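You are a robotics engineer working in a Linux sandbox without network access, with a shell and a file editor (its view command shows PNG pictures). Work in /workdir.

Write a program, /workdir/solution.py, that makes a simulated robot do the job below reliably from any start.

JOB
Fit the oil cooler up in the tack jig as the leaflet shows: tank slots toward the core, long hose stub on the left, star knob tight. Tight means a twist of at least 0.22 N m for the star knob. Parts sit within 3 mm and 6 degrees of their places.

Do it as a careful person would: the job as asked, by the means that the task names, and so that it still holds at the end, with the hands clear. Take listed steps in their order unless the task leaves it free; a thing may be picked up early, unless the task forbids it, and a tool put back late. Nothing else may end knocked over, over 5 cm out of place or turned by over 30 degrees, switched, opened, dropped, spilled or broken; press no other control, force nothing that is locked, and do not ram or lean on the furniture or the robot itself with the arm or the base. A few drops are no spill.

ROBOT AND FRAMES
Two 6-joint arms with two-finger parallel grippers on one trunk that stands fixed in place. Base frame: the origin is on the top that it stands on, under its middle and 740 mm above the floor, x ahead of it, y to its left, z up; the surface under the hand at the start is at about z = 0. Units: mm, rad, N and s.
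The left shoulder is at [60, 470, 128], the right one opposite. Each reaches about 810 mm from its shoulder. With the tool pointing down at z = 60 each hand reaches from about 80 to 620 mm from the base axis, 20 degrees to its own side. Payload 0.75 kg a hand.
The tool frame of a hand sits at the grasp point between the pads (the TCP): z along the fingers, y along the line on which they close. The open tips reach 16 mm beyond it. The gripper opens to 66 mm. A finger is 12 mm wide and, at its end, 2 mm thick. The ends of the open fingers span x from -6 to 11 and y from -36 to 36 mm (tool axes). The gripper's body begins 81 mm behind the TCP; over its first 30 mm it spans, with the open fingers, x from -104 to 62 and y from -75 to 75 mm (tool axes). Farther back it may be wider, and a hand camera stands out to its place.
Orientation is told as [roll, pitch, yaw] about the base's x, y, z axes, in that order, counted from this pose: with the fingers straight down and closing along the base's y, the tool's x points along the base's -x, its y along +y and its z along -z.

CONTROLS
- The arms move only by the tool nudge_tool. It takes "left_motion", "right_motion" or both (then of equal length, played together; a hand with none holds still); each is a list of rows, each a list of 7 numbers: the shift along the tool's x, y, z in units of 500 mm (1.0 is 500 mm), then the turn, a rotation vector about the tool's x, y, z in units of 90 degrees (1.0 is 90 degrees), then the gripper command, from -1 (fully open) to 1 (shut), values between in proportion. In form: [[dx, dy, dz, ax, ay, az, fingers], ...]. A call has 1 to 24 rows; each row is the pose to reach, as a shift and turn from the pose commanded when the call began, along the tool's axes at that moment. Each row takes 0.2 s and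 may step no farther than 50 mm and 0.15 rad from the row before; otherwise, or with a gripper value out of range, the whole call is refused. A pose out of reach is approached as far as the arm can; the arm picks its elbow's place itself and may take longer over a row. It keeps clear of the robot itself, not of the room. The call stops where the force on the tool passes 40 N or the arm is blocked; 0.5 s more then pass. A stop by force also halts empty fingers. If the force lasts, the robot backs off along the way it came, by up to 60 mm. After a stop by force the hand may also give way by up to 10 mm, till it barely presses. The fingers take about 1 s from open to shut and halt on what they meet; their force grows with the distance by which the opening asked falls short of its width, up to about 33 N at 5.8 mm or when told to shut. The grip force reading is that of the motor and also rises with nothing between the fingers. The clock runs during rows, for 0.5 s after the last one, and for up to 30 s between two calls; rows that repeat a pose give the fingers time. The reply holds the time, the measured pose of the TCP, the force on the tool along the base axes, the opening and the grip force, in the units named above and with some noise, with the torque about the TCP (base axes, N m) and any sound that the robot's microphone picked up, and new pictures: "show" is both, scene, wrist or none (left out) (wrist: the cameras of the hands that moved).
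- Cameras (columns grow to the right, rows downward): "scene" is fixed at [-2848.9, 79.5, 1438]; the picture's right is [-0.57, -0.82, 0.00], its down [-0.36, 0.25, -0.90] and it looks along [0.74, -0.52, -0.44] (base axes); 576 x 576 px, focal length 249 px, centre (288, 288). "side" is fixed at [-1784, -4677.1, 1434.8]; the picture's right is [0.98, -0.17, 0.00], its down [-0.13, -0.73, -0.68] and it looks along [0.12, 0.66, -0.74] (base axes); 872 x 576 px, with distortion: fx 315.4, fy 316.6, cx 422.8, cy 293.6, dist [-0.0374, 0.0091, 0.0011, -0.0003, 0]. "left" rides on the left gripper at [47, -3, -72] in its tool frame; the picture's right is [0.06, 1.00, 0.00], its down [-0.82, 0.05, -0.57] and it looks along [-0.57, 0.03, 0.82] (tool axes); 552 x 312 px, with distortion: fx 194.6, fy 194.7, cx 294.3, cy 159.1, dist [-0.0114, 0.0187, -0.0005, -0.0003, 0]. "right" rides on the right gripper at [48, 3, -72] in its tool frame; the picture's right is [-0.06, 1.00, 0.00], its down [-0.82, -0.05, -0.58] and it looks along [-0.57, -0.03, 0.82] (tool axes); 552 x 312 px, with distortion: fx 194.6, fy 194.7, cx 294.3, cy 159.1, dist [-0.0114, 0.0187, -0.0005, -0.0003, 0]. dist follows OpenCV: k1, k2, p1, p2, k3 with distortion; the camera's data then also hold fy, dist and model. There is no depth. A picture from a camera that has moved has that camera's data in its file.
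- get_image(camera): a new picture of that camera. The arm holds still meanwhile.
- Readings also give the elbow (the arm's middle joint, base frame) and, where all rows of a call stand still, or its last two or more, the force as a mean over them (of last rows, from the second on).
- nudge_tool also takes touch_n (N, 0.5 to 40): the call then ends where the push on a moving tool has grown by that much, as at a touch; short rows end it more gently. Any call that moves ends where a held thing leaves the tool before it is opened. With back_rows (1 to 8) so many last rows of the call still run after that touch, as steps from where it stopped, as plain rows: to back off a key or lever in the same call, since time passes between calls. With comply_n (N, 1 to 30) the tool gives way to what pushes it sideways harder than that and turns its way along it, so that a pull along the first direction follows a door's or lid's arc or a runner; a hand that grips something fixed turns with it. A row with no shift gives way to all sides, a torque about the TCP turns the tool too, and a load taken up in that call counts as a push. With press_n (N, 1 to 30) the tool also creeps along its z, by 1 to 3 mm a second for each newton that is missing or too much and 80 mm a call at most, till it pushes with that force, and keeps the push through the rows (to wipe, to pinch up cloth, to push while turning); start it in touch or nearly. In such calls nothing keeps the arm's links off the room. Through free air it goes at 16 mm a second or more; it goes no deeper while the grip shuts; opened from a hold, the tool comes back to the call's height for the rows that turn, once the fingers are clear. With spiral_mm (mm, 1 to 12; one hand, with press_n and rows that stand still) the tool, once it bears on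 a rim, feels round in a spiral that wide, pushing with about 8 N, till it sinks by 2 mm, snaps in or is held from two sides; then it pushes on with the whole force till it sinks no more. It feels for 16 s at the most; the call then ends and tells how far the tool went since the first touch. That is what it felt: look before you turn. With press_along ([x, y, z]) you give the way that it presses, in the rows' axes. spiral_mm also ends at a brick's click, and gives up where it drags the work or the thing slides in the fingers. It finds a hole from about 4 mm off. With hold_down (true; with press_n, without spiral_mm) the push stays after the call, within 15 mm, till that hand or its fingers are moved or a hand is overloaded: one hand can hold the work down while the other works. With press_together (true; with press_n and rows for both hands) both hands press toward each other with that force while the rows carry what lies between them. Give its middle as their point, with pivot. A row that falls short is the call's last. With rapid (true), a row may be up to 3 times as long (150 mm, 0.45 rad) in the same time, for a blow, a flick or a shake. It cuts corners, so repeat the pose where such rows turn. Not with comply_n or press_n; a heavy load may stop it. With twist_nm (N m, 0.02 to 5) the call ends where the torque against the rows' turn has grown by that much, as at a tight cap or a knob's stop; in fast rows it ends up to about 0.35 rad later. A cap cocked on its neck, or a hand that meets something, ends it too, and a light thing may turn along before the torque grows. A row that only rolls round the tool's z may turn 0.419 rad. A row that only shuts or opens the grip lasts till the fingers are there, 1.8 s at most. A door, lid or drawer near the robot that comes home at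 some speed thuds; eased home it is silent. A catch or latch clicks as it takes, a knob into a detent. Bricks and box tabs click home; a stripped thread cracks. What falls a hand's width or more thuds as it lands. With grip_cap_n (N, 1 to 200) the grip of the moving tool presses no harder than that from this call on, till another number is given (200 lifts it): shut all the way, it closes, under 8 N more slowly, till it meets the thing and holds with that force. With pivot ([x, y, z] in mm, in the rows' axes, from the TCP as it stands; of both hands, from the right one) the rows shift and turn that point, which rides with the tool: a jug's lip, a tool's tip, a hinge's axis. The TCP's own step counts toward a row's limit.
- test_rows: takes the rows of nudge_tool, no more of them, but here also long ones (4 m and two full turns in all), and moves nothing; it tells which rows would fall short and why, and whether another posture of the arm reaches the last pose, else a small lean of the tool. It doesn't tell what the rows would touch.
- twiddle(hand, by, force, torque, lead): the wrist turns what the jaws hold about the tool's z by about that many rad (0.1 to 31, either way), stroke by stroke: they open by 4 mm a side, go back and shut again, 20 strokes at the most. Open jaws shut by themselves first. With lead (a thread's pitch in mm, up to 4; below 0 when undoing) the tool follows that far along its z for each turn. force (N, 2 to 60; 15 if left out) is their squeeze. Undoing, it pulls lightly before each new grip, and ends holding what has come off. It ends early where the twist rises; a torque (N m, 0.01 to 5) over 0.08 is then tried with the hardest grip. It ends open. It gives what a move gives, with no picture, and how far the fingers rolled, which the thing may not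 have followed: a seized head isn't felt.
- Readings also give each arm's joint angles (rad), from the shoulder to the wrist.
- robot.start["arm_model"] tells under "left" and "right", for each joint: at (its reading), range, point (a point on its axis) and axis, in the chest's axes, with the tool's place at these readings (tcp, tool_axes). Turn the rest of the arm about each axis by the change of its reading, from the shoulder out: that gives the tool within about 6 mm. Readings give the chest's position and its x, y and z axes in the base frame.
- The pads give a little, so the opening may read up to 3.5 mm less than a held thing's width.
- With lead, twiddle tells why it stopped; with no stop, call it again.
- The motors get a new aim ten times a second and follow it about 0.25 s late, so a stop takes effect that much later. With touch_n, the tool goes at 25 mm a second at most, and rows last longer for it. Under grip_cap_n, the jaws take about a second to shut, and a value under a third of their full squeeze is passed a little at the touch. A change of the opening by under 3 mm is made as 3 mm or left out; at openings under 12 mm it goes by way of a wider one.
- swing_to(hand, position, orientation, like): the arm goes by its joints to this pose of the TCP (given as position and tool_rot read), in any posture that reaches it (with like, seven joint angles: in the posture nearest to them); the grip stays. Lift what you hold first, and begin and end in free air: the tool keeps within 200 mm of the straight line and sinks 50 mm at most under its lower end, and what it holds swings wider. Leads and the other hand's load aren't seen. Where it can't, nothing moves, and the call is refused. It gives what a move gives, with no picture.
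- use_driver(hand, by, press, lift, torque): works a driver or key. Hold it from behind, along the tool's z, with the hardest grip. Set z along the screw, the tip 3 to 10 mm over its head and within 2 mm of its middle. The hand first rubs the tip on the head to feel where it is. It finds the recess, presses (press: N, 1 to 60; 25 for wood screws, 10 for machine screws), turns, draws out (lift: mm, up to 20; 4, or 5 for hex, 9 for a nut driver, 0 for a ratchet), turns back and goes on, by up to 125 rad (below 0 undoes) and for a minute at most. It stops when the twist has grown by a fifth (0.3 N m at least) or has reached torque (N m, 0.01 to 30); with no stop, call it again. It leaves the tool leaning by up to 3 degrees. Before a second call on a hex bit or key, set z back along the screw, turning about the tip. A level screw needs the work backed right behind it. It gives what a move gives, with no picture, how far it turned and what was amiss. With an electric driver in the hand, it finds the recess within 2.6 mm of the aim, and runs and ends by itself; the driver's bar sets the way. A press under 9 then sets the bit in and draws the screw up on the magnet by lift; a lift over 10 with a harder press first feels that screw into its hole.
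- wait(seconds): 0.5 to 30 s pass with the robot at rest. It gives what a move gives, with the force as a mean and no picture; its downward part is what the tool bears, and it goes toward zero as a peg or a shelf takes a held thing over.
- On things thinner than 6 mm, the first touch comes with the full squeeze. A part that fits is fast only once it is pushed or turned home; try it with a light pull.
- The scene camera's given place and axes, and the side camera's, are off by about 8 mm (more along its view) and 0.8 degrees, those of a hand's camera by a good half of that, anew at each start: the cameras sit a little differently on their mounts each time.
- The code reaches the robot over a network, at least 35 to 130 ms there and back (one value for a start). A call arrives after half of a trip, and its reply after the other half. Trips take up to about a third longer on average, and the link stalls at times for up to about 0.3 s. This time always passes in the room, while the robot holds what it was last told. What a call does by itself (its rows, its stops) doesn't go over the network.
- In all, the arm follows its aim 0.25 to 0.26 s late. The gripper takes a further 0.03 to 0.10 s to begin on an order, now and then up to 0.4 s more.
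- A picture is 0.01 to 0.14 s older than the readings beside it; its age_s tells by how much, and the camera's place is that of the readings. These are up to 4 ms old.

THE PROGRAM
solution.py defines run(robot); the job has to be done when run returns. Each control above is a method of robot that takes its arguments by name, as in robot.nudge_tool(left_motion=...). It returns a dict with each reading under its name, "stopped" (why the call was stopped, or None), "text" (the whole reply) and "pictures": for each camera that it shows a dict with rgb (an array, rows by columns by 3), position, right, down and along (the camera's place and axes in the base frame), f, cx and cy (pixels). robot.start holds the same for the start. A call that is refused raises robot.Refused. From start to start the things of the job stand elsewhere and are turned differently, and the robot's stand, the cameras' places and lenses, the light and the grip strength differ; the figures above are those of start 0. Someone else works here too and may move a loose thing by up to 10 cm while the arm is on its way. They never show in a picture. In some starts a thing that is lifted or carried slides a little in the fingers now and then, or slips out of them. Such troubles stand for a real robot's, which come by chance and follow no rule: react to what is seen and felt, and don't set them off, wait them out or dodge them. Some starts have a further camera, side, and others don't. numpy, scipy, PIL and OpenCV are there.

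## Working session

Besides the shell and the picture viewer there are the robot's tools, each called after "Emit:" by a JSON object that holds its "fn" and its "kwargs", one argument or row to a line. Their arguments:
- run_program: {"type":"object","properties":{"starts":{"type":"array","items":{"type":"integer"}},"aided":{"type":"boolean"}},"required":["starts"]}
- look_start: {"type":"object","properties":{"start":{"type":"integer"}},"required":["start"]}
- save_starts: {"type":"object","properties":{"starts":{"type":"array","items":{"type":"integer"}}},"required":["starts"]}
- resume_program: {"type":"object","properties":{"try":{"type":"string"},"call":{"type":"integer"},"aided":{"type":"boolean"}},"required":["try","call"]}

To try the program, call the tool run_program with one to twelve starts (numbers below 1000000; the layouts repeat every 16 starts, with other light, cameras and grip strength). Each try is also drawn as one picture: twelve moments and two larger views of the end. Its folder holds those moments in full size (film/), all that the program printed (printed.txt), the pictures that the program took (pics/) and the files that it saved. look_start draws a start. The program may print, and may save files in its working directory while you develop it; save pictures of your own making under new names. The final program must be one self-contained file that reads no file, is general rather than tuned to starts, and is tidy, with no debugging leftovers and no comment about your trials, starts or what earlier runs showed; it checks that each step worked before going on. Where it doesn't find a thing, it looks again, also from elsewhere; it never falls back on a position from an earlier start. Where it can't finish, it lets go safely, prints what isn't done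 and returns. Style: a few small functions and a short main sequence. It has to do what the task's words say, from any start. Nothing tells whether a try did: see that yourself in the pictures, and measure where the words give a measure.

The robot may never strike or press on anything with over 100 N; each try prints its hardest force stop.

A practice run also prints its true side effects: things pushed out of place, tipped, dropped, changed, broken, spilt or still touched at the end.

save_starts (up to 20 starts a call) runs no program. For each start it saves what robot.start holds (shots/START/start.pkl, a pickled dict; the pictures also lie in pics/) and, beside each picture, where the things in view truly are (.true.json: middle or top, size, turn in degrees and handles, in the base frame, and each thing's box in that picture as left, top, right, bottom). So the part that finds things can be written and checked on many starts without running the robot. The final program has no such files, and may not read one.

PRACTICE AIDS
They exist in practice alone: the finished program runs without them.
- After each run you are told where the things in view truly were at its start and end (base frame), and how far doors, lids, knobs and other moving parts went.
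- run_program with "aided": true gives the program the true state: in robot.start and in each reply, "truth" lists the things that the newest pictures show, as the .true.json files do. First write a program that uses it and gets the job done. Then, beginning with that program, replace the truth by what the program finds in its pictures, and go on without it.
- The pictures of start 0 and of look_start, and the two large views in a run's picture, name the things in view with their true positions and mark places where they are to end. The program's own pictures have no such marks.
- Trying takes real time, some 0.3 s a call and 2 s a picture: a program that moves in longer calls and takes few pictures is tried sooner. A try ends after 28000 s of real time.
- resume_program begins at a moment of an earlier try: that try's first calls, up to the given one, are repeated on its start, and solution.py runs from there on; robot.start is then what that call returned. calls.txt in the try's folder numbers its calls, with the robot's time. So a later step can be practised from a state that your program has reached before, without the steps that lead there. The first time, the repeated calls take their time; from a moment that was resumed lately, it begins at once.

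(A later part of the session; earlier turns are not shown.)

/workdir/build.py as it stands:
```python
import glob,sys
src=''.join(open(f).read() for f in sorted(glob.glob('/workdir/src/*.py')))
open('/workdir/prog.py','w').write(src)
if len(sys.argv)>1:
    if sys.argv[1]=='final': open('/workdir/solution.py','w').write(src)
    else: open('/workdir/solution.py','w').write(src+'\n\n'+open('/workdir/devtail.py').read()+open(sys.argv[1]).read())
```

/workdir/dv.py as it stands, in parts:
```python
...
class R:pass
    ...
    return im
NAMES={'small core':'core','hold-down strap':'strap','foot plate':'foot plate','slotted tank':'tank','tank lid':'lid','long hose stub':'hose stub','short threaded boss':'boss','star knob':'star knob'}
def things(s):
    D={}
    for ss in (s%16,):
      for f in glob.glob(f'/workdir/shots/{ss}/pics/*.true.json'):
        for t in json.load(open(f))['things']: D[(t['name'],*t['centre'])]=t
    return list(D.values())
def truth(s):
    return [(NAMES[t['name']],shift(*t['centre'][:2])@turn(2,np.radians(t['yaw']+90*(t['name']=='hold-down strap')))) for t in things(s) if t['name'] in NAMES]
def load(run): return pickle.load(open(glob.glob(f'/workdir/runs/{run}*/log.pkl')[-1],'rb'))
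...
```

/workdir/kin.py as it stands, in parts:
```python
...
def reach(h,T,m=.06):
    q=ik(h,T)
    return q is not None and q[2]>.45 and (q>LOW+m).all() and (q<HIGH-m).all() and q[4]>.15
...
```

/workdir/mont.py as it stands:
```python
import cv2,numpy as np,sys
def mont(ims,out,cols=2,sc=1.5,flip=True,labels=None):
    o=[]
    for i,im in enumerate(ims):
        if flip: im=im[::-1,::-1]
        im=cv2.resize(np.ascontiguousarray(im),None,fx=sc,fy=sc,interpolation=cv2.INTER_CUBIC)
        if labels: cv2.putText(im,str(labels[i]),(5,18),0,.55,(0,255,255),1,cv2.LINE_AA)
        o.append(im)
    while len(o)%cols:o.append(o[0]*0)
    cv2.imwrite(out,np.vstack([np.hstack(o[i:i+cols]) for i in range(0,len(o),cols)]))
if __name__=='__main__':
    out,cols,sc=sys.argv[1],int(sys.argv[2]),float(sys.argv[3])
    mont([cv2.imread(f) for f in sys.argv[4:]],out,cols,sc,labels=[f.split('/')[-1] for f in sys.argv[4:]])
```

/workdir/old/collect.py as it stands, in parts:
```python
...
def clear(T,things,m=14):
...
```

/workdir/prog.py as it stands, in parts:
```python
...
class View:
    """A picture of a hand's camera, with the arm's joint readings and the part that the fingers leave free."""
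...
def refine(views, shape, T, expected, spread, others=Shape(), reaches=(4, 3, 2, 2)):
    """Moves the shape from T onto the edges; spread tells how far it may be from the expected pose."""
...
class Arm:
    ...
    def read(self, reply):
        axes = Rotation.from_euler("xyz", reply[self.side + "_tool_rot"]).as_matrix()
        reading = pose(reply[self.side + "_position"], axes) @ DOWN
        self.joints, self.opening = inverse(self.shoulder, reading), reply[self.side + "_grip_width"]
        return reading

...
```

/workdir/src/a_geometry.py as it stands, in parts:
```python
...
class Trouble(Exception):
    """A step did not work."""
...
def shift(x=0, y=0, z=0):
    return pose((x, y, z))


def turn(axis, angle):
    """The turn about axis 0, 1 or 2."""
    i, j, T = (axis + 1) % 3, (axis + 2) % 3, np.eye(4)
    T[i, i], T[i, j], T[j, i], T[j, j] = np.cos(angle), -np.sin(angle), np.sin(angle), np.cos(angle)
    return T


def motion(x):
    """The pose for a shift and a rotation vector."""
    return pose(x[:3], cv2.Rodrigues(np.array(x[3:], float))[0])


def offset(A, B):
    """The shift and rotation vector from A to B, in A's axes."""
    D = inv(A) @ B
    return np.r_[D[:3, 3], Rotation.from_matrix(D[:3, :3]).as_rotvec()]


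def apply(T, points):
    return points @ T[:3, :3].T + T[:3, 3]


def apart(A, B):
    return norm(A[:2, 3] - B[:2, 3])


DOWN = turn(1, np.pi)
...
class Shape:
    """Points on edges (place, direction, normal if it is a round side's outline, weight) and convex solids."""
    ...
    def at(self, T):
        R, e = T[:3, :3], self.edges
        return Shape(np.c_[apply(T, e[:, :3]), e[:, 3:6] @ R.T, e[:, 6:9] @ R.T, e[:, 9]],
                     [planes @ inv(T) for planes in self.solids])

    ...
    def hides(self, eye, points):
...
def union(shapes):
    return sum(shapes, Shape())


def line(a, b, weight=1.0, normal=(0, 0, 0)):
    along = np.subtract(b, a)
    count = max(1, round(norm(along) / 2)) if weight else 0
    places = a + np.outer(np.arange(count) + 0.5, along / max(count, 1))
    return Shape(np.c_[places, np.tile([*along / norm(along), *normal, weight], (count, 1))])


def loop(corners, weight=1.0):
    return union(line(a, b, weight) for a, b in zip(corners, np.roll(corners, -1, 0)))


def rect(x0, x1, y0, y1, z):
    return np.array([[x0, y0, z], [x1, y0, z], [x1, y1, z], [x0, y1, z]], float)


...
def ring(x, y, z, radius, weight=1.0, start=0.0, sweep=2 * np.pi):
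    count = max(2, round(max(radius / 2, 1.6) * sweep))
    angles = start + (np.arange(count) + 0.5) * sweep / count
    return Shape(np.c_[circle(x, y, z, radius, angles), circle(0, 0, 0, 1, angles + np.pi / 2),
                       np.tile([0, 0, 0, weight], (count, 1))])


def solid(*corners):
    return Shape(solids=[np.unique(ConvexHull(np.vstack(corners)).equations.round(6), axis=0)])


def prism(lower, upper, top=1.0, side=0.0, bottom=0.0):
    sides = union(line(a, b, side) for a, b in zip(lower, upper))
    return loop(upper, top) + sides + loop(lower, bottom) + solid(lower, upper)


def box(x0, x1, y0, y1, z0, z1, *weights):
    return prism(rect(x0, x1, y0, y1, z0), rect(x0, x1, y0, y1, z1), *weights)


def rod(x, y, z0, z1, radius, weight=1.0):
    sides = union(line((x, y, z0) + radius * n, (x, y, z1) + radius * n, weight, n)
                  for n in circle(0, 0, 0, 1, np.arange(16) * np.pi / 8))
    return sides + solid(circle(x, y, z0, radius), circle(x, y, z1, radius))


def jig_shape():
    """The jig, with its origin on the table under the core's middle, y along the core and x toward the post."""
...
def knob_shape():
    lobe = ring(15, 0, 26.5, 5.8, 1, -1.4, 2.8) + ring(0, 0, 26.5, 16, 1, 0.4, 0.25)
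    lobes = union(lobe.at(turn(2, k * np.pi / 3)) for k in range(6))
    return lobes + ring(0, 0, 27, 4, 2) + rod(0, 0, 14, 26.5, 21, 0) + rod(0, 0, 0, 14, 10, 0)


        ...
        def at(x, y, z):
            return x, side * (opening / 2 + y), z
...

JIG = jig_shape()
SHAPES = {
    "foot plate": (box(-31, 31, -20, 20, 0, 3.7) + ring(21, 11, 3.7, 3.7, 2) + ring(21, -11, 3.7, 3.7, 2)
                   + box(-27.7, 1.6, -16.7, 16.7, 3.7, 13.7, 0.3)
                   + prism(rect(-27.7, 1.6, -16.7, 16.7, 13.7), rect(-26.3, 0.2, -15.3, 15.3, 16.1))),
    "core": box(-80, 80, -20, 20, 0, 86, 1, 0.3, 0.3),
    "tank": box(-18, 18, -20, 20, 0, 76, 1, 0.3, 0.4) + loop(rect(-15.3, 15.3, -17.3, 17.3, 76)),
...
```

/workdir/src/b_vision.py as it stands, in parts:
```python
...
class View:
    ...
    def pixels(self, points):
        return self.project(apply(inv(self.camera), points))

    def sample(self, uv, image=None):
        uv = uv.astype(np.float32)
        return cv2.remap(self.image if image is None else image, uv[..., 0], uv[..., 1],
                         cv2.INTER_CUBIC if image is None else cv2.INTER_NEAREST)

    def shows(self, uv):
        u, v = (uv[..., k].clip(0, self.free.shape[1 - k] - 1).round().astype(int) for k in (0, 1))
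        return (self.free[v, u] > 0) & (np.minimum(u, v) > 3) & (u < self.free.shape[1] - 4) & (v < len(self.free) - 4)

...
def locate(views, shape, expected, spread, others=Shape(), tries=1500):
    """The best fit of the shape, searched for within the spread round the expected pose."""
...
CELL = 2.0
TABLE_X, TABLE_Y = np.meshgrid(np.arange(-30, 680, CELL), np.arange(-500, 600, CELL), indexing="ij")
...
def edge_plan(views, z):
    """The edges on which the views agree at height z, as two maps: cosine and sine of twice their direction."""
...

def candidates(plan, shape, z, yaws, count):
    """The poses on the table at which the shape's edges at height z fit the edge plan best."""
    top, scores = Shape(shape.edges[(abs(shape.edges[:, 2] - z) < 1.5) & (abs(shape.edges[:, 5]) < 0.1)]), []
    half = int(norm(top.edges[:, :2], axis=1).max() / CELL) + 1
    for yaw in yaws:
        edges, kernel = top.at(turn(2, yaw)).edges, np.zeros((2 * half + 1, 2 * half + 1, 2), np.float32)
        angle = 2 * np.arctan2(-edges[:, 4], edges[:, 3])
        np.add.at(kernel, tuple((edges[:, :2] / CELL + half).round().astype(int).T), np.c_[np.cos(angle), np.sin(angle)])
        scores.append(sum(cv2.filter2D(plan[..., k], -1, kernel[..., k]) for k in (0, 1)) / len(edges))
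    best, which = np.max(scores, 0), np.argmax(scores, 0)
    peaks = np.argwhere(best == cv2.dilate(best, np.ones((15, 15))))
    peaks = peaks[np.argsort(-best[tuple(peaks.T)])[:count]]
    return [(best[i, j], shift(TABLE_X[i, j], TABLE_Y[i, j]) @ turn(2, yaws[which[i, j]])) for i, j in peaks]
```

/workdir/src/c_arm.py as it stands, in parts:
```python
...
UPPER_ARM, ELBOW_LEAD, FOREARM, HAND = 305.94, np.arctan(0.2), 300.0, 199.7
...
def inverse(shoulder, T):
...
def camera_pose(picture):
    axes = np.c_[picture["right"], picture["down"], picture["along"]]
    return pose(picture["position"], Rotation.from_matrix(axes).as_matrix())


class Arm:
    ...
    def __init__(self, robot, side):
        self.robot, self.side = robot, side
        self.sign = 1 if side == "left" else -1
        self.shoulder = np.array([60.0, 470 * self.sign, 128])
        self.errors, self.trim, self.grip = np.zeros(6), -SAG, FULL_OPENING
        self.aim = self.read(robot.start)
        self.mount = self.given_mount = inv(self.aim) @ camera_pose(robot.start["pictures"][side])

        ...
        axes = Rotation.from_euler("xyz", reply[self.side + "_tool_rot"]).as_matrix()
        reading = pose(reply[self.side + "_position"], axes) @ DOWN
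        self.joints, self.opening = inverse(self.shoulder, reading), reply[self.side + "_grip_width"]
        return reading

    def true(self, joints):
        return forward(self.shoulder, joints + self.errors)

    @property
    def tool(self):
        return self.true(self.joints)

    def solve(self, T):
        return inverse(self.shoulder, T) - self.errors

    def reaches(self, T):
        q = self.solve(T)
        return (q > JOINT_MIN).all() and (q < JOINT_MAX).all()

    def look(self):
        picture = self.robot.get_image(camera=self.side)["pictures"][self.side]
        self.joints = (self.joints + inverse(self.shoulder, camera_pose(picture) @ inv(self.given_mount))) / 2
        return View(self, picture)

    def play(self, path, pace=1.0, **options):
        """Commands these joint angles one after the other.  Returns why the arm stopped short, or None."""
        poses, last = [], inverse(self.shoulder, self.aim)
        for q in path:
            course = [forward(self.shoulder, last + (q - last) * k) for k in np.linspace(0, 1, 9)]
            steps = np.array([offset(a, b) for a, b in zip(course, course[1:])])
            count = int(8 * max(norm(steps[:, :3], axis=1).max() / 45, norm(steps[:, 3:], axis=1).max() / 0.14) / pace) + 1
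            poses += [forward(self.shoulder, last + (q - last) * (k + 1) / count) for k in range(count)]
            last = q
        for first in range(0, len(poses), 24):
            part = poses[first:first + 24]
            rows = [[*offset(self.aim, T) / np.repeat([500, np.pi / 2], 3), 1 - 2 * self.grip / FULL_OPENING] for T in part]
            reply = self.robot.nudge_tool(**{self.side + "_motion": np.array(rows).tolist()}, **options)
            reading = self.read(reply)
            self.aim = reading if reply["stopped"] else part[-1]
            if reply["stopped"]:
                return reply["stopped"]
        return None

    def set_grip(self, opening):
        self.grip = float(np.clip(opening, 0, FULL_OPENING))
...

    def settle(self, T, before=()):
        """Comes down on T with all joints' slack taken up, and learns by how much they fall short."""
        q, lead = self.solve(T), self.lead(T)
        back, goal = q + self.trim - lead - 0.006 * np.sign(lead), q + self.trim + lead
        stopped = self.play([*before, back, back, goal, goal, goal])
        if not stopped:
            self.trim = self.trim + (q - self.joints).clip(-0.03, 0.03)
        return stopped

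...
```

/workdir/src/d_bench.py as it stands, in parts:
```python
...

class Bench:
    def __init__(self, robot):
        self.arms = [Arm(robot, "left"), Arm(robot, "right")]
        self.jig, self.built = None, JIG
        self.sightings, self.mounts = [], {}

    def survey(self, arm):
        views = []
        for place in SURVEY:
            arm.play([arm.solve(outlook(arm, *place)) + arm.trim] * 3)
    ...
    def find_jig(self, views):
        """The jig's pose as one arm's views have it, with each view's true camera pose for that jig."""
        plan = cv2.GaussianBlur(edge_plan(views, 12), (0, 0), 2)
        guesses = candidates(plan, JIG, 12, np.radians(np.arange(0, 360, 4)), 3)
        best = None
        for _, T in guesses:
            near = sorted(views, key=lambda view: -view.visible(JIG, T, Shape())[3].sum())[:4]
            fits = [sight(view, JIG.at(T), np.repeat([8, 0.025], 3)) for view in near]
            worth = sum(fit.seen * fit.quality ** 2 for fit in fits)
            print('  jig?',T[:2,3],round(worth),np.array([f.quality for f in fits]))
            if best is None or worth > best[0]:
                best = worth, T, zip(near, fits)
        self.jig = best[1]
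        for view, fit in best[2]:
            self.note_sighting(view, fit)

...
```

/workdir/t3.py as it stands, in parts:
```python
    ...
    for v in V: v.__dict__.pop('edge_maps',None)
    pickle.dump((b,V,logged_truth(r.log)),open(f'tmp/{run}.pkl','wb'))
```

View /workdir/tmp/a.png

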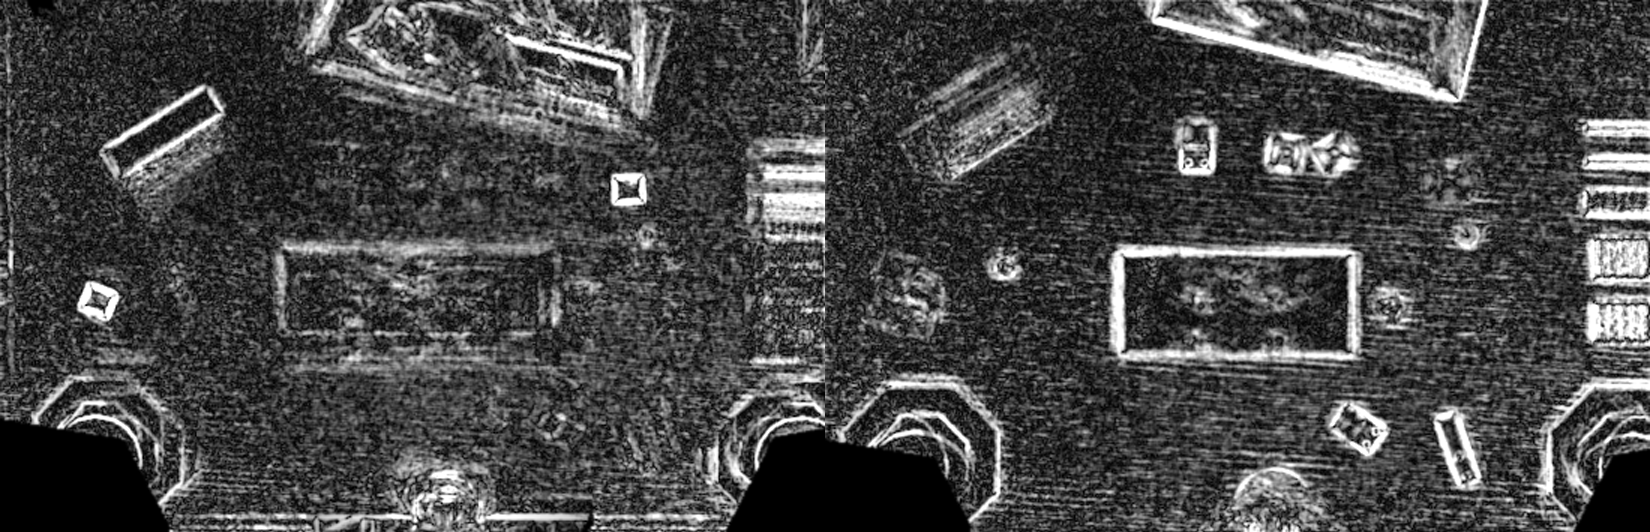

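```bash
cd /workdir; python3 - <<'EOF'
s=open('src/b_vision.py').read()
a=s.index('def candidates(')
s=s[:a]+'''def candidates(plans, shape, yaws, count):
    """The poses on the table, with their scores, at which the shape's level edges fit the edge plans best."""
    level = abs(shape.edges[:, 5]) < 0.1
    layers = [Shape(shape.edges[level & (abs(shape.edges[:, 2] - z) < 1.2)]) for z in plans]
    half, scores = int(norm(shape.edges[:, :2], axis=1).max() / CELL) + 1, []
    for yaw in yaws:
        score = 0
        for layer, plan in zip(layers, plans.values()):
            edges, kernel = layer.at(turn(2, yaw)).edges, np.zeros((2 * half + 1, 2 * half + 1, 2), np.float32)
            angle, cells = 2 * np.arctan2(-edges[:, 4], edges[:, 3]), (edges[:, :2] / CELL + half).round().astype(int)
            np.add.at(kernel, tuple(cells.T), np.c_[np.cos(angle), np.sin(angle)] * edges[:, 9:])
            score += sum(cv2.filter2D(plan[..., k], -1, kernel[..., k]) for k in (0, 1))
        scores.append(score / np.float32(union(layers).edges[:, 9].sum()))
    best, which = np.max(scores, 0), np.argmax(scores, 0)
    peaks = np.argwhere(best == cv2.dilate(best, np.ones((15, 15))))
    peaks = peaks[np.argsort(-best[tuple(peaks.T)])[:count]]
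    return [(best[i, j], shift(TABLE_X[i, j], TABLE_Y[i, j]) @ turn(2, yaws[which[i, j]])) for i, j in peaks]
'''
open('src/b_vision.py','w').write(s)
s=open('src/d_bench.py').read()
s=s.replace('''        plan = cv2.GaussianBlur(edge_plan(views, 12), (0, 0), 2)
        guesses = candidates(plan, JIG, 12, ''','''        guesses = candidates({12: cv2.GaussianBlur(edge_plan(views, 12), (0, 0), 2)}, JIG, ''')
open('src/d_bench.py','w').write(s)
EOF
python3 build.py; cat > t4.py <<'EOF'
from dv import *
LEAFLET=line((0,-210,0),(0,210,0))
def stripes(v,T,side,others):
    y,z=np.meshgrid(np.arange(-9,10,3.),np.arange(7,70,1.5))
    P=apply(T,np.dstack([0*y+18.3*side,y,z]).reshape(-1,3));eye=(inv(T)@v.camera)[:3,3]-(18*side,0,38)
    uv=v.pixels(P)
    if eye[0]*side<.2*norm(eye) or not v.shows(uv).all() or others.hides(v.camera[:3,3],P).any():return None
    pr=np.log(v.sample(uv[None])[0].mean(1).reshape(y.shape).mean(1)+10);z=z[:,0]
    r=pr-np.polyval(np.polyfit(z,pr,1),z)
    m=(z>15)&(z<61);w=abs((np.exp(2j*np.pi*z[m]/12)*(pr[m]-pr[m].mean())).mean())*2
    return '%d:%.2f,%.2f'%(norm(uv[0]-uv[-7]),r.std(),w)
for run in sys.argv[1:]:
    b,V,Tr=pickle.load(open(f'tmp/{run}.pkl','rb'));print('==',run)
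    k='foot plate';span=360
    C=candidates({z:edge_plan(V,z) for z in(3.7,16)},SHAPES[k],np.radians(np.arange(0,span,6)),5);out=[]
    for s,T in C:
        d,kk,TT=min(((apart(T,X),n,X) for n,X in Tr),key=lambda a:a[0])
        out.append('%.2f %s'%(s,'OK %.0f %.0f'%(d,np.degrees(offset(T,TT)[5])) if kk==k and d<8 else kk[:4] if d<40 else T[:2,3]))
    print(' | '.join(out))
    print([(round(float(s),2),T[:2,3].tolist(),round(np.degrees(np.arctan2(T[1,0],T[0,0])))) for s,T in candidates({0:edge_plan(V,0)},LEAFLET,np.radians(np.arange(-30,31,1)),4)],[(t['centre'],t['yaw']) for t in things(int(run.split('start')[1])) if t['name']=='leaflet'])
    for k,T in Tr:
        if k!='tank':continue
        T=locate(V,SHAPES[k],T,[3,3,.1,.001,.001,.01]).pose
        O=union(SHAPES[kk].at(X) for kk,X in Tr if apart(X,T)>10)+JIG.at(b.jig)
        for side in(-1,1): print('  slot' if side<0 else '  plain',*[x for x in [stripes(v,T,side,O) for v in V] if x])
EOF
python3 t4.py 010_start5 010_start9 009_start15 010_start8 010_start17 010_start22
```

```text
== 010_start5
0.63 OK 4 2 | 0.59 OK 3 1 | 0.34 foot | 0.32 lid | 0.30 [ 250. -440.]
[(0.85, [634.0, -2.0], 2), (0.54, [346.0, 108.0], -1), (0.54, [342.0, 0.0], 0), (0.53, [342.0, 24.0], 0)] [([724.0, -4.0, 133.0], -88.0)]
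  slot 13:0.23,0.31 20:0.08,0.09
  plain 22:0.04,0.02 25:0.03,0.00
  slot 15:0.11,0.07 22:0.10,0.10
  plain 23:0.03,0.01 22:0.03,0.01 25:0.03,0.01
== 010_start9
0.64 OK 4 -2 | 0.51 OK 5 1 | 0.32 [ 200. -392.] | 0.31 foot | 0.31 lid
[(0.89, [580.0, 80.0], 1), (0.58, [344.0, -500.0], 0), (0.57, [344.0, -426.0], 0), (0.56, [294.0, 52.0], 1)] [([675.0, 78.0, 133.0], -89.0)]
  slot 25:0.11,0.15 10:0.04,0.01
  plain
  slot 23:0.17,0.12
  plain 23:0.03,0.00 20:0.02,0.01 17:0.02,0.00 31:0.02,0.01
== 009_start15
0.60 OK 3 1 | 0.51 OK 2 -1 | 0.29 [ 248. -440.] | 0.28 [ 250. -490.] | 0.28 [ 336. -446.]
[(0.84, [600.0, -46.0], -15), (0.5, [342.0, 26.0], 0), (0.42, [392.0, -418.0], 0), (0.41, [392.0, -498.0], 0)] [([688.0, -67.0, 133.0], -105.0)]
  slot 28:0.04,0.02
  plain 19:0.02,0.01 11:0.03,0.01 22:0.05,0.01
  slot
  plain 22:0.02,0.01 9:0.03,0.01 22:0.03,0.01
== 010_start8
0.59 OK 7 -0 | 0.59 OK 3 1 | 0.33 lid | 0.30 [ 256. -442.] | 0.29 [ 342. -446.]
[(0.83, [588.0, -6.0], -19), (0.54, [344.0, -4.0], 0), (0.53, [346.0, 118.0], -1), (0.53, [346.0, 26.0], 0)] [([671.0, -42.0, 133.0], -109.0)]
  slot 22:0.03,0.02 25:0.21,0.28
  plain 19:0.02,0.01
  slot
  plain 24:0.03,0.01
== 010_start17
0.64 OK 2 -3 | 0.54 OK 3 3 | 0.35 lid | 0.31 [ 334. -444.] | 0.31 [ 248. -444.]
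[(0.86, [612.0, 90.0], -10), (0.53, [346.0, 8.0], -1), (0.48, [348.0, 96.0], -1), (0.43, [392.0, -500.0], 0)] [([700.0, 76.0, 133.0], -99.0)]
  slot
  plain 34:0.03,0.01 12:0.01,0.01 22:0.02,0.01
  slot 22:0.07,0.08 27:0.02,0.02 19:0.15,0.18
  plain 11:0.02,0.01
== 010_start22
0.62 OK 1 1 | 0.62 OK 2 -2 | 0.32 [ 248. -444.] | 0.31 [ 332. -446.] | 0.30 lid
[(0.85, [584.0, -38.0], -3), (0.51, [342.0, 106.0], -1), (0.51, [338.0, -4.0], 0), (0.5, [340.0, 58.0], 1)] [([676.0, -48.0, 133.0], -93.0)]
  slot 23:0.23,0.35 27:0.21,0.31
  plain
  slot
  plain 22:0.02,0.00
```

```bash
cd /workdir; python3 - <<'EOF'
s=open('src/a_geometry.py').read()
a=s.index('JIG = jig_shape()')
s=s[:a]+'''def hand_points(opening):
    """Points on the outside of the hand, in the tool's frame."""
    def skin(near, far, spacing):
        rims = [np.vstack([np.linspace(a, b, int(np.ptp(far, axis=0).max() / spacing) + 2)
                           for a, b in zip(corners, np.roll(corners, -1, 0))]) for corners in (near, far)]
        return np.vstack(np.linspace(*rims, int((near[0, 2] - far[0, 2]) / spacing) + 2))
    finger = np.vstack([skin(rect(-3, 9, 0, 2.5, TIP), rect(-21, 21, 0, 25, -40), 6),
                        skin(rect(-21, 21, 0, 25, -40), rect(-26, 26, 0, 25, -81), 9)]) + (0, opening / 2, 0)
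    body = [(-32, 32, -75, 75, -81, -115), (-104, -32, -28, 28, -92, -140), (32, 62, -20, 20, -62, -110)]
    return np.vstack([finger, finger * (1, -1, 1)]
                     + [skin(rect(*b[:4], b[4]), rect(*b[:4], b[5]), 12) for b in body])


TIP, PAD = 15.0, 3.5        # the fingertips' middle along the tool's z and x
JIG = jig_shape()
LEAFLET = line((0, -210, 0), (0, 210, 0)) + solid(rect(0, 195, -212, 212, 0), rect(85, 105, -212, 212, 267))
ROBOT = rod(0, 0, 0, 600, 55, 0) + rod(60, 470, 0, 30, 105, 0) + rod(60, -470, 0, 30, 105, 0)
TABLE = box(-200, 900, -900, 900, -50, -3, 0)

# levels: heights of the clearest edges.  turns: how many ways round it fits.  width, grip: between the fingers,
# and the fingertips' x and z on it.  depth: how far it goes down from the first touch to its seat.
Kind = namedtuple("Kind", "name levels turns width grip depth shape")
FOOT = Kind("foot plate", (3.7, 16), 1, 33.4, (-13, 7), 12.3,
            box(-31, 31, -20, 20, 0, 3.7) + ring(21, 11, 3.7, 3.7, 2) + ring(21, -11, 3.7, 3.7, 2)
            + box(-27.7, 1.6, -16.7, 16.7, 3.7, 13.7, 0.3)
            + prism(rect(-27.7, 1.6, -16.7, 16.7, 13.7), rect(-26.3, 0.2, -15.3, 15.3, 16.1)))
CORE = Kind("core", (86,), 2, 40, (0, 72), 26, box(-80, 80, -20, 20, 0, 86, 1, 0.3, 0.3))
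TANK = Kind("tank", (76,), 1, 40, (0, 58), 12,
            box(-18, 18, -20, 20, 0, 76, 1, 0.3, 0.4) + loop(rect(-15.3, 15.3, -17.3, 17.3, 76)))
LID = Kind("lid", (12,), 2, 40, (0, 6), 6,
           box(-18, 18, -20, 20, 6, 12, 1, 0, 0.2) + ring(0, 0, 12, 10.1) + box(-15, 15, -17, 17, 0, 6, 0))
STUB = Kind("long hose stub", (44,), 12, 18.8, (0, 28), 8,
            ring(0, 0, 44, 6) + ring(0, 0, 44, 8.9) + rod(0, 0, 11.3, 43, 9.4, 0.3)
            + ring(0, 0, 11.3, 13) + rod(0, 0, 8, 11.3, 13, 0) + rod(0, 0, 0, 8, 9.4, 0))
BOSS = Kind("short boss", (24,), 12, 26, (0, 12), 8,
            ring(0, 0, 24, 6.1) + ring(0, 0, 24, 12.2) + rod(0, 0, 8, 23.5, 13, 0.2)
            + ring(0, 0, 8, 13, 0.2) + rod(0, 0, 0, 8, 9.4, 0))
STRAP = Kind("strap", (10,), 1, 26, (0, 2.5), 24.5,
             box(-47, 47, -13, 13, 0, 10, 1, 0.3, 0.5) + ring(9, 0, 10, 4.75, 2) + ring(37, 0, 10, 3.75, 2))
KNOB = Kind("star knob", (27,), 6, 38, (0, 13), 14.5, knob_shape())
'''
open('src/a_geometry.py','w').write(s)

s=open('src/c_arm.py').read()
a=s.index('    def look(self):');b=s.index('    def play(')
s=s[:a]+'''    def look(self):
        """Takes a picture.  After settle, it also learns how far the joints have fallen short."""
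        picture = self.robot.get_image(camera=self.side)["pictures"][self.side]
        self.joints = (self.joints + inverse(self.shoulder, camera_pose(picture) @ inv(self.given_mount))) / 2
        if self.wanted is not None:
            self.trim, self.wanted = self.trim + (self.wanted - self.joints).clip(-0.03, 0.03), None
        return View(self, picture)

'''+s[b:]
s=s.replace("        poses, last = [], inverse(self.shoulder, self.aim)\n","        poses, last, self.wanted = [], inverse(self.shoulder, self.aim), None\n")
s=s.replace("        self.aim = self.read(robot.start)\n","        self.aim, self.wanted = self.read(robot.start), None\n")
a=s.index('    def settle(')
s=s[:a]+'''    def approach(self, T):
        """The commands that come down on T with every joint's slack taken up the same way."""
        q, lead = self.solve(T) + self.trim, self.lead(T)
        return [q - lead - 0.006 * np.sign(lead)] * 2 + [q + lead] * 3

    def settle(self, T, way=()):
        if self.play([*way, *self.approach(T)]):
            raise Trouble("the %s arm met something on its way" % self.side)
        self.wanted = self.solve(T)

    def stroke(self, start, end, step):
        """The commands for a straight move with the slack taken up downward, step mm at a time."""
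        change, count = offset(start, end), int(norm(end[:3, 3] - start[:3, 3]) / step) + 1
        poses = [start @ motion(change * (k + 1) / count) for k in range(count)] + [end]
        return [self.solve(T) + self.trim + self.lead(start) for T in poses]

    def raised(self, T, z):
        """T at height z, drawn in toward the shoulder if it would be out of reach."""
        T = shift(z=z - T[2, 3]) @ T
        wrist = T[:3, 3] - HAND * T[:3, 2] - self.shoulder
        return shift(*wrist[:2] * min(0, np.sqrt(596 ** 2 - wrist[2] ** 2) / norm(wrist[:2]) - 1)) @ T

    def route(self, goal, obstacles, points):
        """The commands for the lowest way up, across and down to the goal that keeps the points clear."""
        start = self.tool
        for z in np.arange(max(start[2, 3], goal[2, 3]), 345, 15):
            up, down = ([self.solve(self.raised(T, h)) for h in np.linspace(T[2, 3], z, int((z - T[2, 3]) / 30) + 2)]
                        for T in (start, goal))
            across = np.linspace(up[-1], down[-1], int(abs(up[-1] - down[-1]).max() / 0.05) + 2)
            if all(obstacles.gap(apply(self.true(q), points)) > 22 for q in across):
                return [q + self.trim for q in [*up[1:], up[-1], *[down[-1]] * 2, *down[-2:0:-1]]]
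        raise Trouble("there is no free way for the %s arm" % self.side)
'''
open('src/c_arm.py','w').write(s)

s=open('src/d_bench.py').read()
s=s.replace('''        self.jig, self.built = None, JIG
''','''        self.jig, self.leaflet, self.loose, self.fitted = None, Shape(), [], []
''')
s=s.replace('''class Bench:
''','''class Part:
    def __init__(self, kind, T):
        self.kind, self.pose = kind, T

    @property
    def shape(self):
        return self.kind.shape.at(self.pose)


class Bench:
''')
s+='''
    @property
    def work(self):
        """The jig with all that is fitted in it."""
        return JIG.at(self.jig) + union(part.shape for part in self.fitted)

    def things(self, but=None):
        return self.work + self.leaflet + ROBOT + union(part.shape for part in self.loose if part is not but)

    def find_leaflet(self, views):
        for score, T in candidates({0: edge_plan(views, 0)}, LEAFLET, np.radians(np.arange(-40, 41, 2)), 1):
            if score > 0.6 and apart(T, self.jig) > 200:
                self.leaflet = LEAFLET.at(T)

    def find_parts(self, views, kinds):
        """Adds the parts of these kinds that the views show on the table, the clearest first."""
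        plans, found = {z: edge_plan(views, z) for kind in kinds for z in kind.levels}, []
        for kind in {kind.name: kind for kind in kinds}.values():
            step = 4 / norm(kind.shape.edges[:, :2], axis=1).max()
            yaws = np.arange(0, 2 * np.pi / kind.turns, step if kind.turns < 12 else 1)
            found += [(score, kind, T) for score, T in candidates({z: plans[z] for z in kind.levels}, kind.shape, yaws, 6)]
        wanted = [kind.name for kind in kinds]
        for score, kind, T in sorted(found, key=lambda entry: -entry[0]):
            middle = apply(T, kind.shape.edges[:, :3] * (0.6, 0.6, 0.5))
            if kind.name in wanted and score > 0.36 and self.things().gap(middle) > 0:
                self.loose.append(Part(kind, refine(views, kind.shape, T, T, (3, 3, 0.01, 1e-4, 1e-4, 0.1)).pose))
                wanted.remove(kind.name)
                print('found',kind.name,round(score,2),T[:2,3])
'''
open('src/d_bench.py','w').write(s)
EOF
cat > src/e_plan.py <<'EOF'


# ---------------------------------------------------------------- choosing the hand and the grip

Plan = namedtuple("Plan", "cost arm part spin grip goal")
PLAY = 14.0         # by how much the fingers open wider than the part


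def grip_pose(kind, side=0.0, tilt=0.0, along=0.0):
    """The tool's pose in the part's frame.  With no side turn, the camera is toward the part's x."""
    return (shift(kind.grip[0] + along, 0, kind.grip[1]) @ turn(2, np.pi + side) @ turn(1, np.radians(tilt)) @ DOWN
            @ shift(-PAD, 0, -TIP))


def lift_for(kind):
    """How far above its grip the hand has its fingertips well clear of the part."""
    return kind.levels[-1] - kind.grip[1] + 20


def room(arm, T, rise, points, obstacles):
    """The hand's least gap to the obstacles on its way down to T; below zero if it cannot get there."""
    poses = [shift(z=z) @ T for z in np.linspace(0, rise, 3)]
    return min(obstacles.gap(apply(P, points)) for P in poses) if all(map(arm.reaches, poses)) else -1


def seat_grips(bench, kind, seat):
    """The hands and grips with which a part of this kind can be set on the seat, each with its cost."""
    obstacles, points, found = bench.things(), hand_points(kind.width + 6), []
    for arm, tilt, along in product(bench.arms, (0, -12, 12), (24, -24) if kind is CORE else (0,)):
        grip = grip_pose(kind, 0, tilt, along)
        if room(arm, seat @ grip, kind.depth + 20, points, obstacles) > 1.5:
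            found.append((abs(tilt) + norm(seat[:2, 3] - arm.shoulder[:2]) / 30, arm, grip))
    return found


def pick_cost(arm, part, T, obstacles):
    gap = room(arm, T, lift_for(part.kind), hand_points(part.kind.width + PLAY), obstacles)
    return 30 / gap if gap > 3 else np.inf


def direct_plans(bench, part, seat, grips):
    obstacles = bench.things(part) + TABLE
    for (cost, arm, grip), k in product(grips, range(part.kind.turns)):
        spin = turn(2, 2 * np.pi * k / part.kind.turns)
        T = part.pose @ spin @ grip
        cost += pick_cost(arm, part, T, obstacles) + 2 * abs(arm.solve(T)[5]) + apart(part.pose, seat) / 30
        if cost < np.inf:
            yield Plan(cost, arm, part, spin, grip, seat)


def relay_plans(bench, part, seat, grips):
    """Ways to set the part down on a free spot from which it can be taken straight to the seat."""
    kind, picks, obstacles = part.kind, [], bench.things(part)
    sides = max(kind.turns, 2 if kind in (CORE, STRAP) else 4)
    for arm, k, tilt in product(bench.arms, range(sides), (0, -15, 15, -28, 28, -40, 40)):
        grip = grip_pose(kind, 2 * np.pi * k / sides, tilt)
        cost = pick_cost(arm, part, part.pose @ grip, obstacles + TABLE) + abs(tilt) / 2
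        picks += [(cost, arm, grip)] if cost < np.inf else []
    spots = [bench.jig @ shift(x, y) for x in (-130, -95, 140, 175, 210) for y in np.arange(-240, 241, 40)]
    for cost, arm, grip in sorted(picks, key=lambda pick: pick[0]):
        for spot, k in product(sorted(spots, key=lambda spot: apart(spot, part.pose) + apart(spot, seat)), range(8)):
            moved = Part(kind, spot @ turn(2, k * np.pi / 4))
            if (arm.reaches(shift(z=70) @ moved.pose @ grip) and abs(arm.solve(moved.pose @ grip)[5]) < 2.5
                    and obstacles.gap(moved.shape.edges[:, :3]) > 25
                    and pick_cost(arm, moved, moved.pose @ grip, obstacles + TABLE) < np.inf):
                upright = [(cost, hand, G) for cost, hand, G in grips if G[2, 2] < -0.99 and hand.reaches(shift(z=90) @ spot @ DOWN)]
                if any(plan.part is moved for plan in direct_plans(Without(bench, part), moved, seat, upright)):
                    yield Plan(cost, arm, part, np.eye(4), grip, moved.pose)
                    return


def choose(bench, kind, seat):
    """The cheapest way to bring a part of this kind to the seat, or else nearer to it."""
    grips, parts = seat_grips(bench, kind, seat), [part for part in bench.loose if part.kind is kind]
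    for planner in (direct_plans, relay_plans):
        plans = [plan for part in parts for plan in planner(bench, part, seat, grips)]
        if plans:
            return min(plans, key=lambda plan: plan.cost)
    raise Trouble("no hand can take the " + kind.name)
EOF
python3 - <<'EOF'
s=open('/workdir/src/e_plan.py').read()
s=s.replace('''def direct_plans(bench, part, seat, grips):
    obstacles = bench.things(part) + TABLE
''','''def direct_plans(part, seat, grips, obstacles):
    obstacles += TABLE
''').replace("def relay_plans(bench, part, seat, grips):","def relay_plans(part, seat, grips, obstacles):")
s=s.replace("kind, picks, obstacles = part.kind, [], bench.things(part)","kind, picks = part.kind, []")
s=s.replace("for arm, k, tilt in product(bench.arms, range(sides)","for arm, k, tilt in product(ARMS, range(sides)")
s=s.replace("if any(plan.part is moved for plan in direct_plans(Without(bench, part), moved, seat, upright)):","if any(direct_plans(moved, seat, upright, obstacles)):")
s=s.replace("def relay_plans(part, seat, grips, obstacles):","def relay_plans(bench, part, seat, grips):").replace("product(ARMS,","product(bench.arms,").replace("kind, picks = part.kind, []","kind, picks, obstacles = part.kind, [], bench.things(part)")
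s=s.replace('''    for planner in (direct_plans, relay_plans):
        plans = [plan for part in parts for plan in planner(bench, part, seat, grips)]
        if plans:
            return min(plans, key=lambda plan: plan.cost)
    raise Trouble("no hand can take the " + kind.name)
''','''    plans = ([plan for part in parts for plan in direct_plans(part, seat, grips, bench.things(part))]
             or [plan for part in parts for plan in relay_plans(bench, part, seat, grips)])
    if not plans:
        raise Trouble("no hand can take the " + kind.name)
    return min(plans, key=lambda plan: plan.cost)
''')
s=s.replace("kind in (CORE, STRAP)","kind is CORE or kind is STRAP")
open('/workdir/src/e_plan.py','w').write(s)
EOF
python3 build.py; cat > t5.py <<'EOF'
from dv import *
KINDS={'core':CORE,'strap':STRAP,'foot plate':FOOT,'tank':TANK,'lid':LID,'hose stub':STUB,'boss':BOSS,'star knob':KNOB}
def S(x,y,z,a): return shift(x,y,z)@turn(2,np.radians(a))
STEPS=[(FOOT,S(0,112,12,90)),(FOOT,S(0,-112,12,-90)),(CORE,S(0,0,12,90)),(TANK,S(0,99,16,90)),(TANK,S(0,-99,16,-90)),(LID,S(0,99,86,90)),(LID,S(0,-99,86,-90)),(STUB,S(0,99,90,90)),(BOSS,S(0,-99,90,-90)),(STRAP,S(33,0,98,0)),(KNOB,S(42,0,108,90))]
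EXTRA={3:[('lid',170,250,0)]}
for s in map(int,sys.argv[1:]):
    r=R();r.start=pickle.load(open(f'shots/{s}/start.pkl','rb'));b=Bench(r);T=things(s)
    j=[t for t in T if t['name']=='tack jig'];b.jig=shift(j[0]['centre'][0]-22.5,j[0]['centre'][1])
    for t in T:
        if t['name']=='leaflet': b.leaflet=LEAFLET.at(shift(*t['centre'][:2])@turn(2,np.radians(t['yaw']+90))@shift(-93))
    b.loose=[Part(KINDS[k],X) for k,X in truth(s)];out=[];t0=time.time()
    for kind,seat in STEPS:
        seat=b.jig@seat;o=kind.name.split()[-1][:4] if kind is not FOOT else 'foot'
        if any(p.kind is kind for p in b.loose):
          for i in range(3):
            try:p=choose(b,kind,seat)
            except Trouble as e: o+=' FAIL(%d)'%len(seat_grips(b,kind,seat));break
            tilt=np.degrees(np.arcsin(-p.grip[2,0]));o+=':'+p.arm.side[0]+('%+d'%round(tilt) if abs(tilt)>1 else '')
            if p.goal is seat: b.loose.remove(p.part);break
            p.part.pose=p.goal;o+='(%d,%d)'%tuple(p.goal[:2,3])
        else:o+=' n/a'
        b.fitted.append(Part(kind,seat));out.append(o)
    print(s,*out,'%.0fs'%(time.time()-t0))
EOF
python3 t5.py 0 1 2 3 4 5 6 7 8 9 10 11 12 13 14 15
```

```text
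0 foot:l foot n/a core:l tank:l-12 tank:r(388,-150):r lid:l lid:r stub:l boss:r stra:r-12 knob:r-12 5s
1 foot:l foot:r core:l tank:l tank:r lid:l lid:l stub:l boss:r stra:r-12 knob:r-12 4s
2 foot:l foot:l core:l tank:l tank:r lid:l lid:l stub:l boss:l stra:r-12 knob:r-12 4s
3 foot:l foot:r core:l tank:l tank:r lid:l lid n/a stub:l boss:r stra:r-12 knob:r-12 3s
4 foot:l foot n/a core:l tank:l tank:r lid:l lid:r stub n/a boss:r stra:r-12 knob:r-12 2s
5 foot:l foot:r core:l tank:l tank:r lid:l lid:r+28(458,-70):r stub:l boss n/a stra FAIL(4) knob:r-12 3s
6 foot:l foot n/a core:l tank:l tank:r lid:l lid:l-12 stub n/a boss n/a stra:r-12 knob:r-12 1s
7 foot:l foot:r core:l tank:l tank:r lid:l+12 lid n/a stub:l boss n/a stra:l knob:r-12 2s
8 foot:l foot:r core:l tank:l tank:r(153,-70):r lid:l lid:r+12 stub:l boss:r stra:r(118,-70):l knob:r-12 6s
9 foot:l foot:r+15(103,-100):l core:l tank:l tank:r lid:l lid n/a stub:l boss:r stra:r(338,-20):l knob:r(338,-20):l 7s
10 foot:l foot:r(103,-100):l core:l tank:l-12 tank:r lid:l lid:r stub n/a boss:r stra:r(338,20):l knob:r(338,-20):l 5s
11 foot:l foot:r core:l tank:l tank:r lid:l lid:l stub:l boss:r stra FAIL(4) knob:r-12 3s
12 foot:l foot:r core:l tank:l tank:r lid:l lid:r stub n/a boss n/a stra:r-12 knob:r-12 1s
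13 foot:r(153,10):l foot n/a core:l tank:l-12 tank:r lid:l lid:l(388,10):r stub n/a boss:r stra:r-12 knob:r-12 4s
14 foot:r(153,90):l foot n/a core:l tank:l tank:r(388,-110):r lid:l lid:r stub n/a boss:r stra:r+15(118,90):l knob:r-12 7s
15 foot:l foot:r core:l tank:l tank:r lid:r(153,90):l lid:r+12 stub:l boss:r stra:r-12 knob:r-12 8s
```

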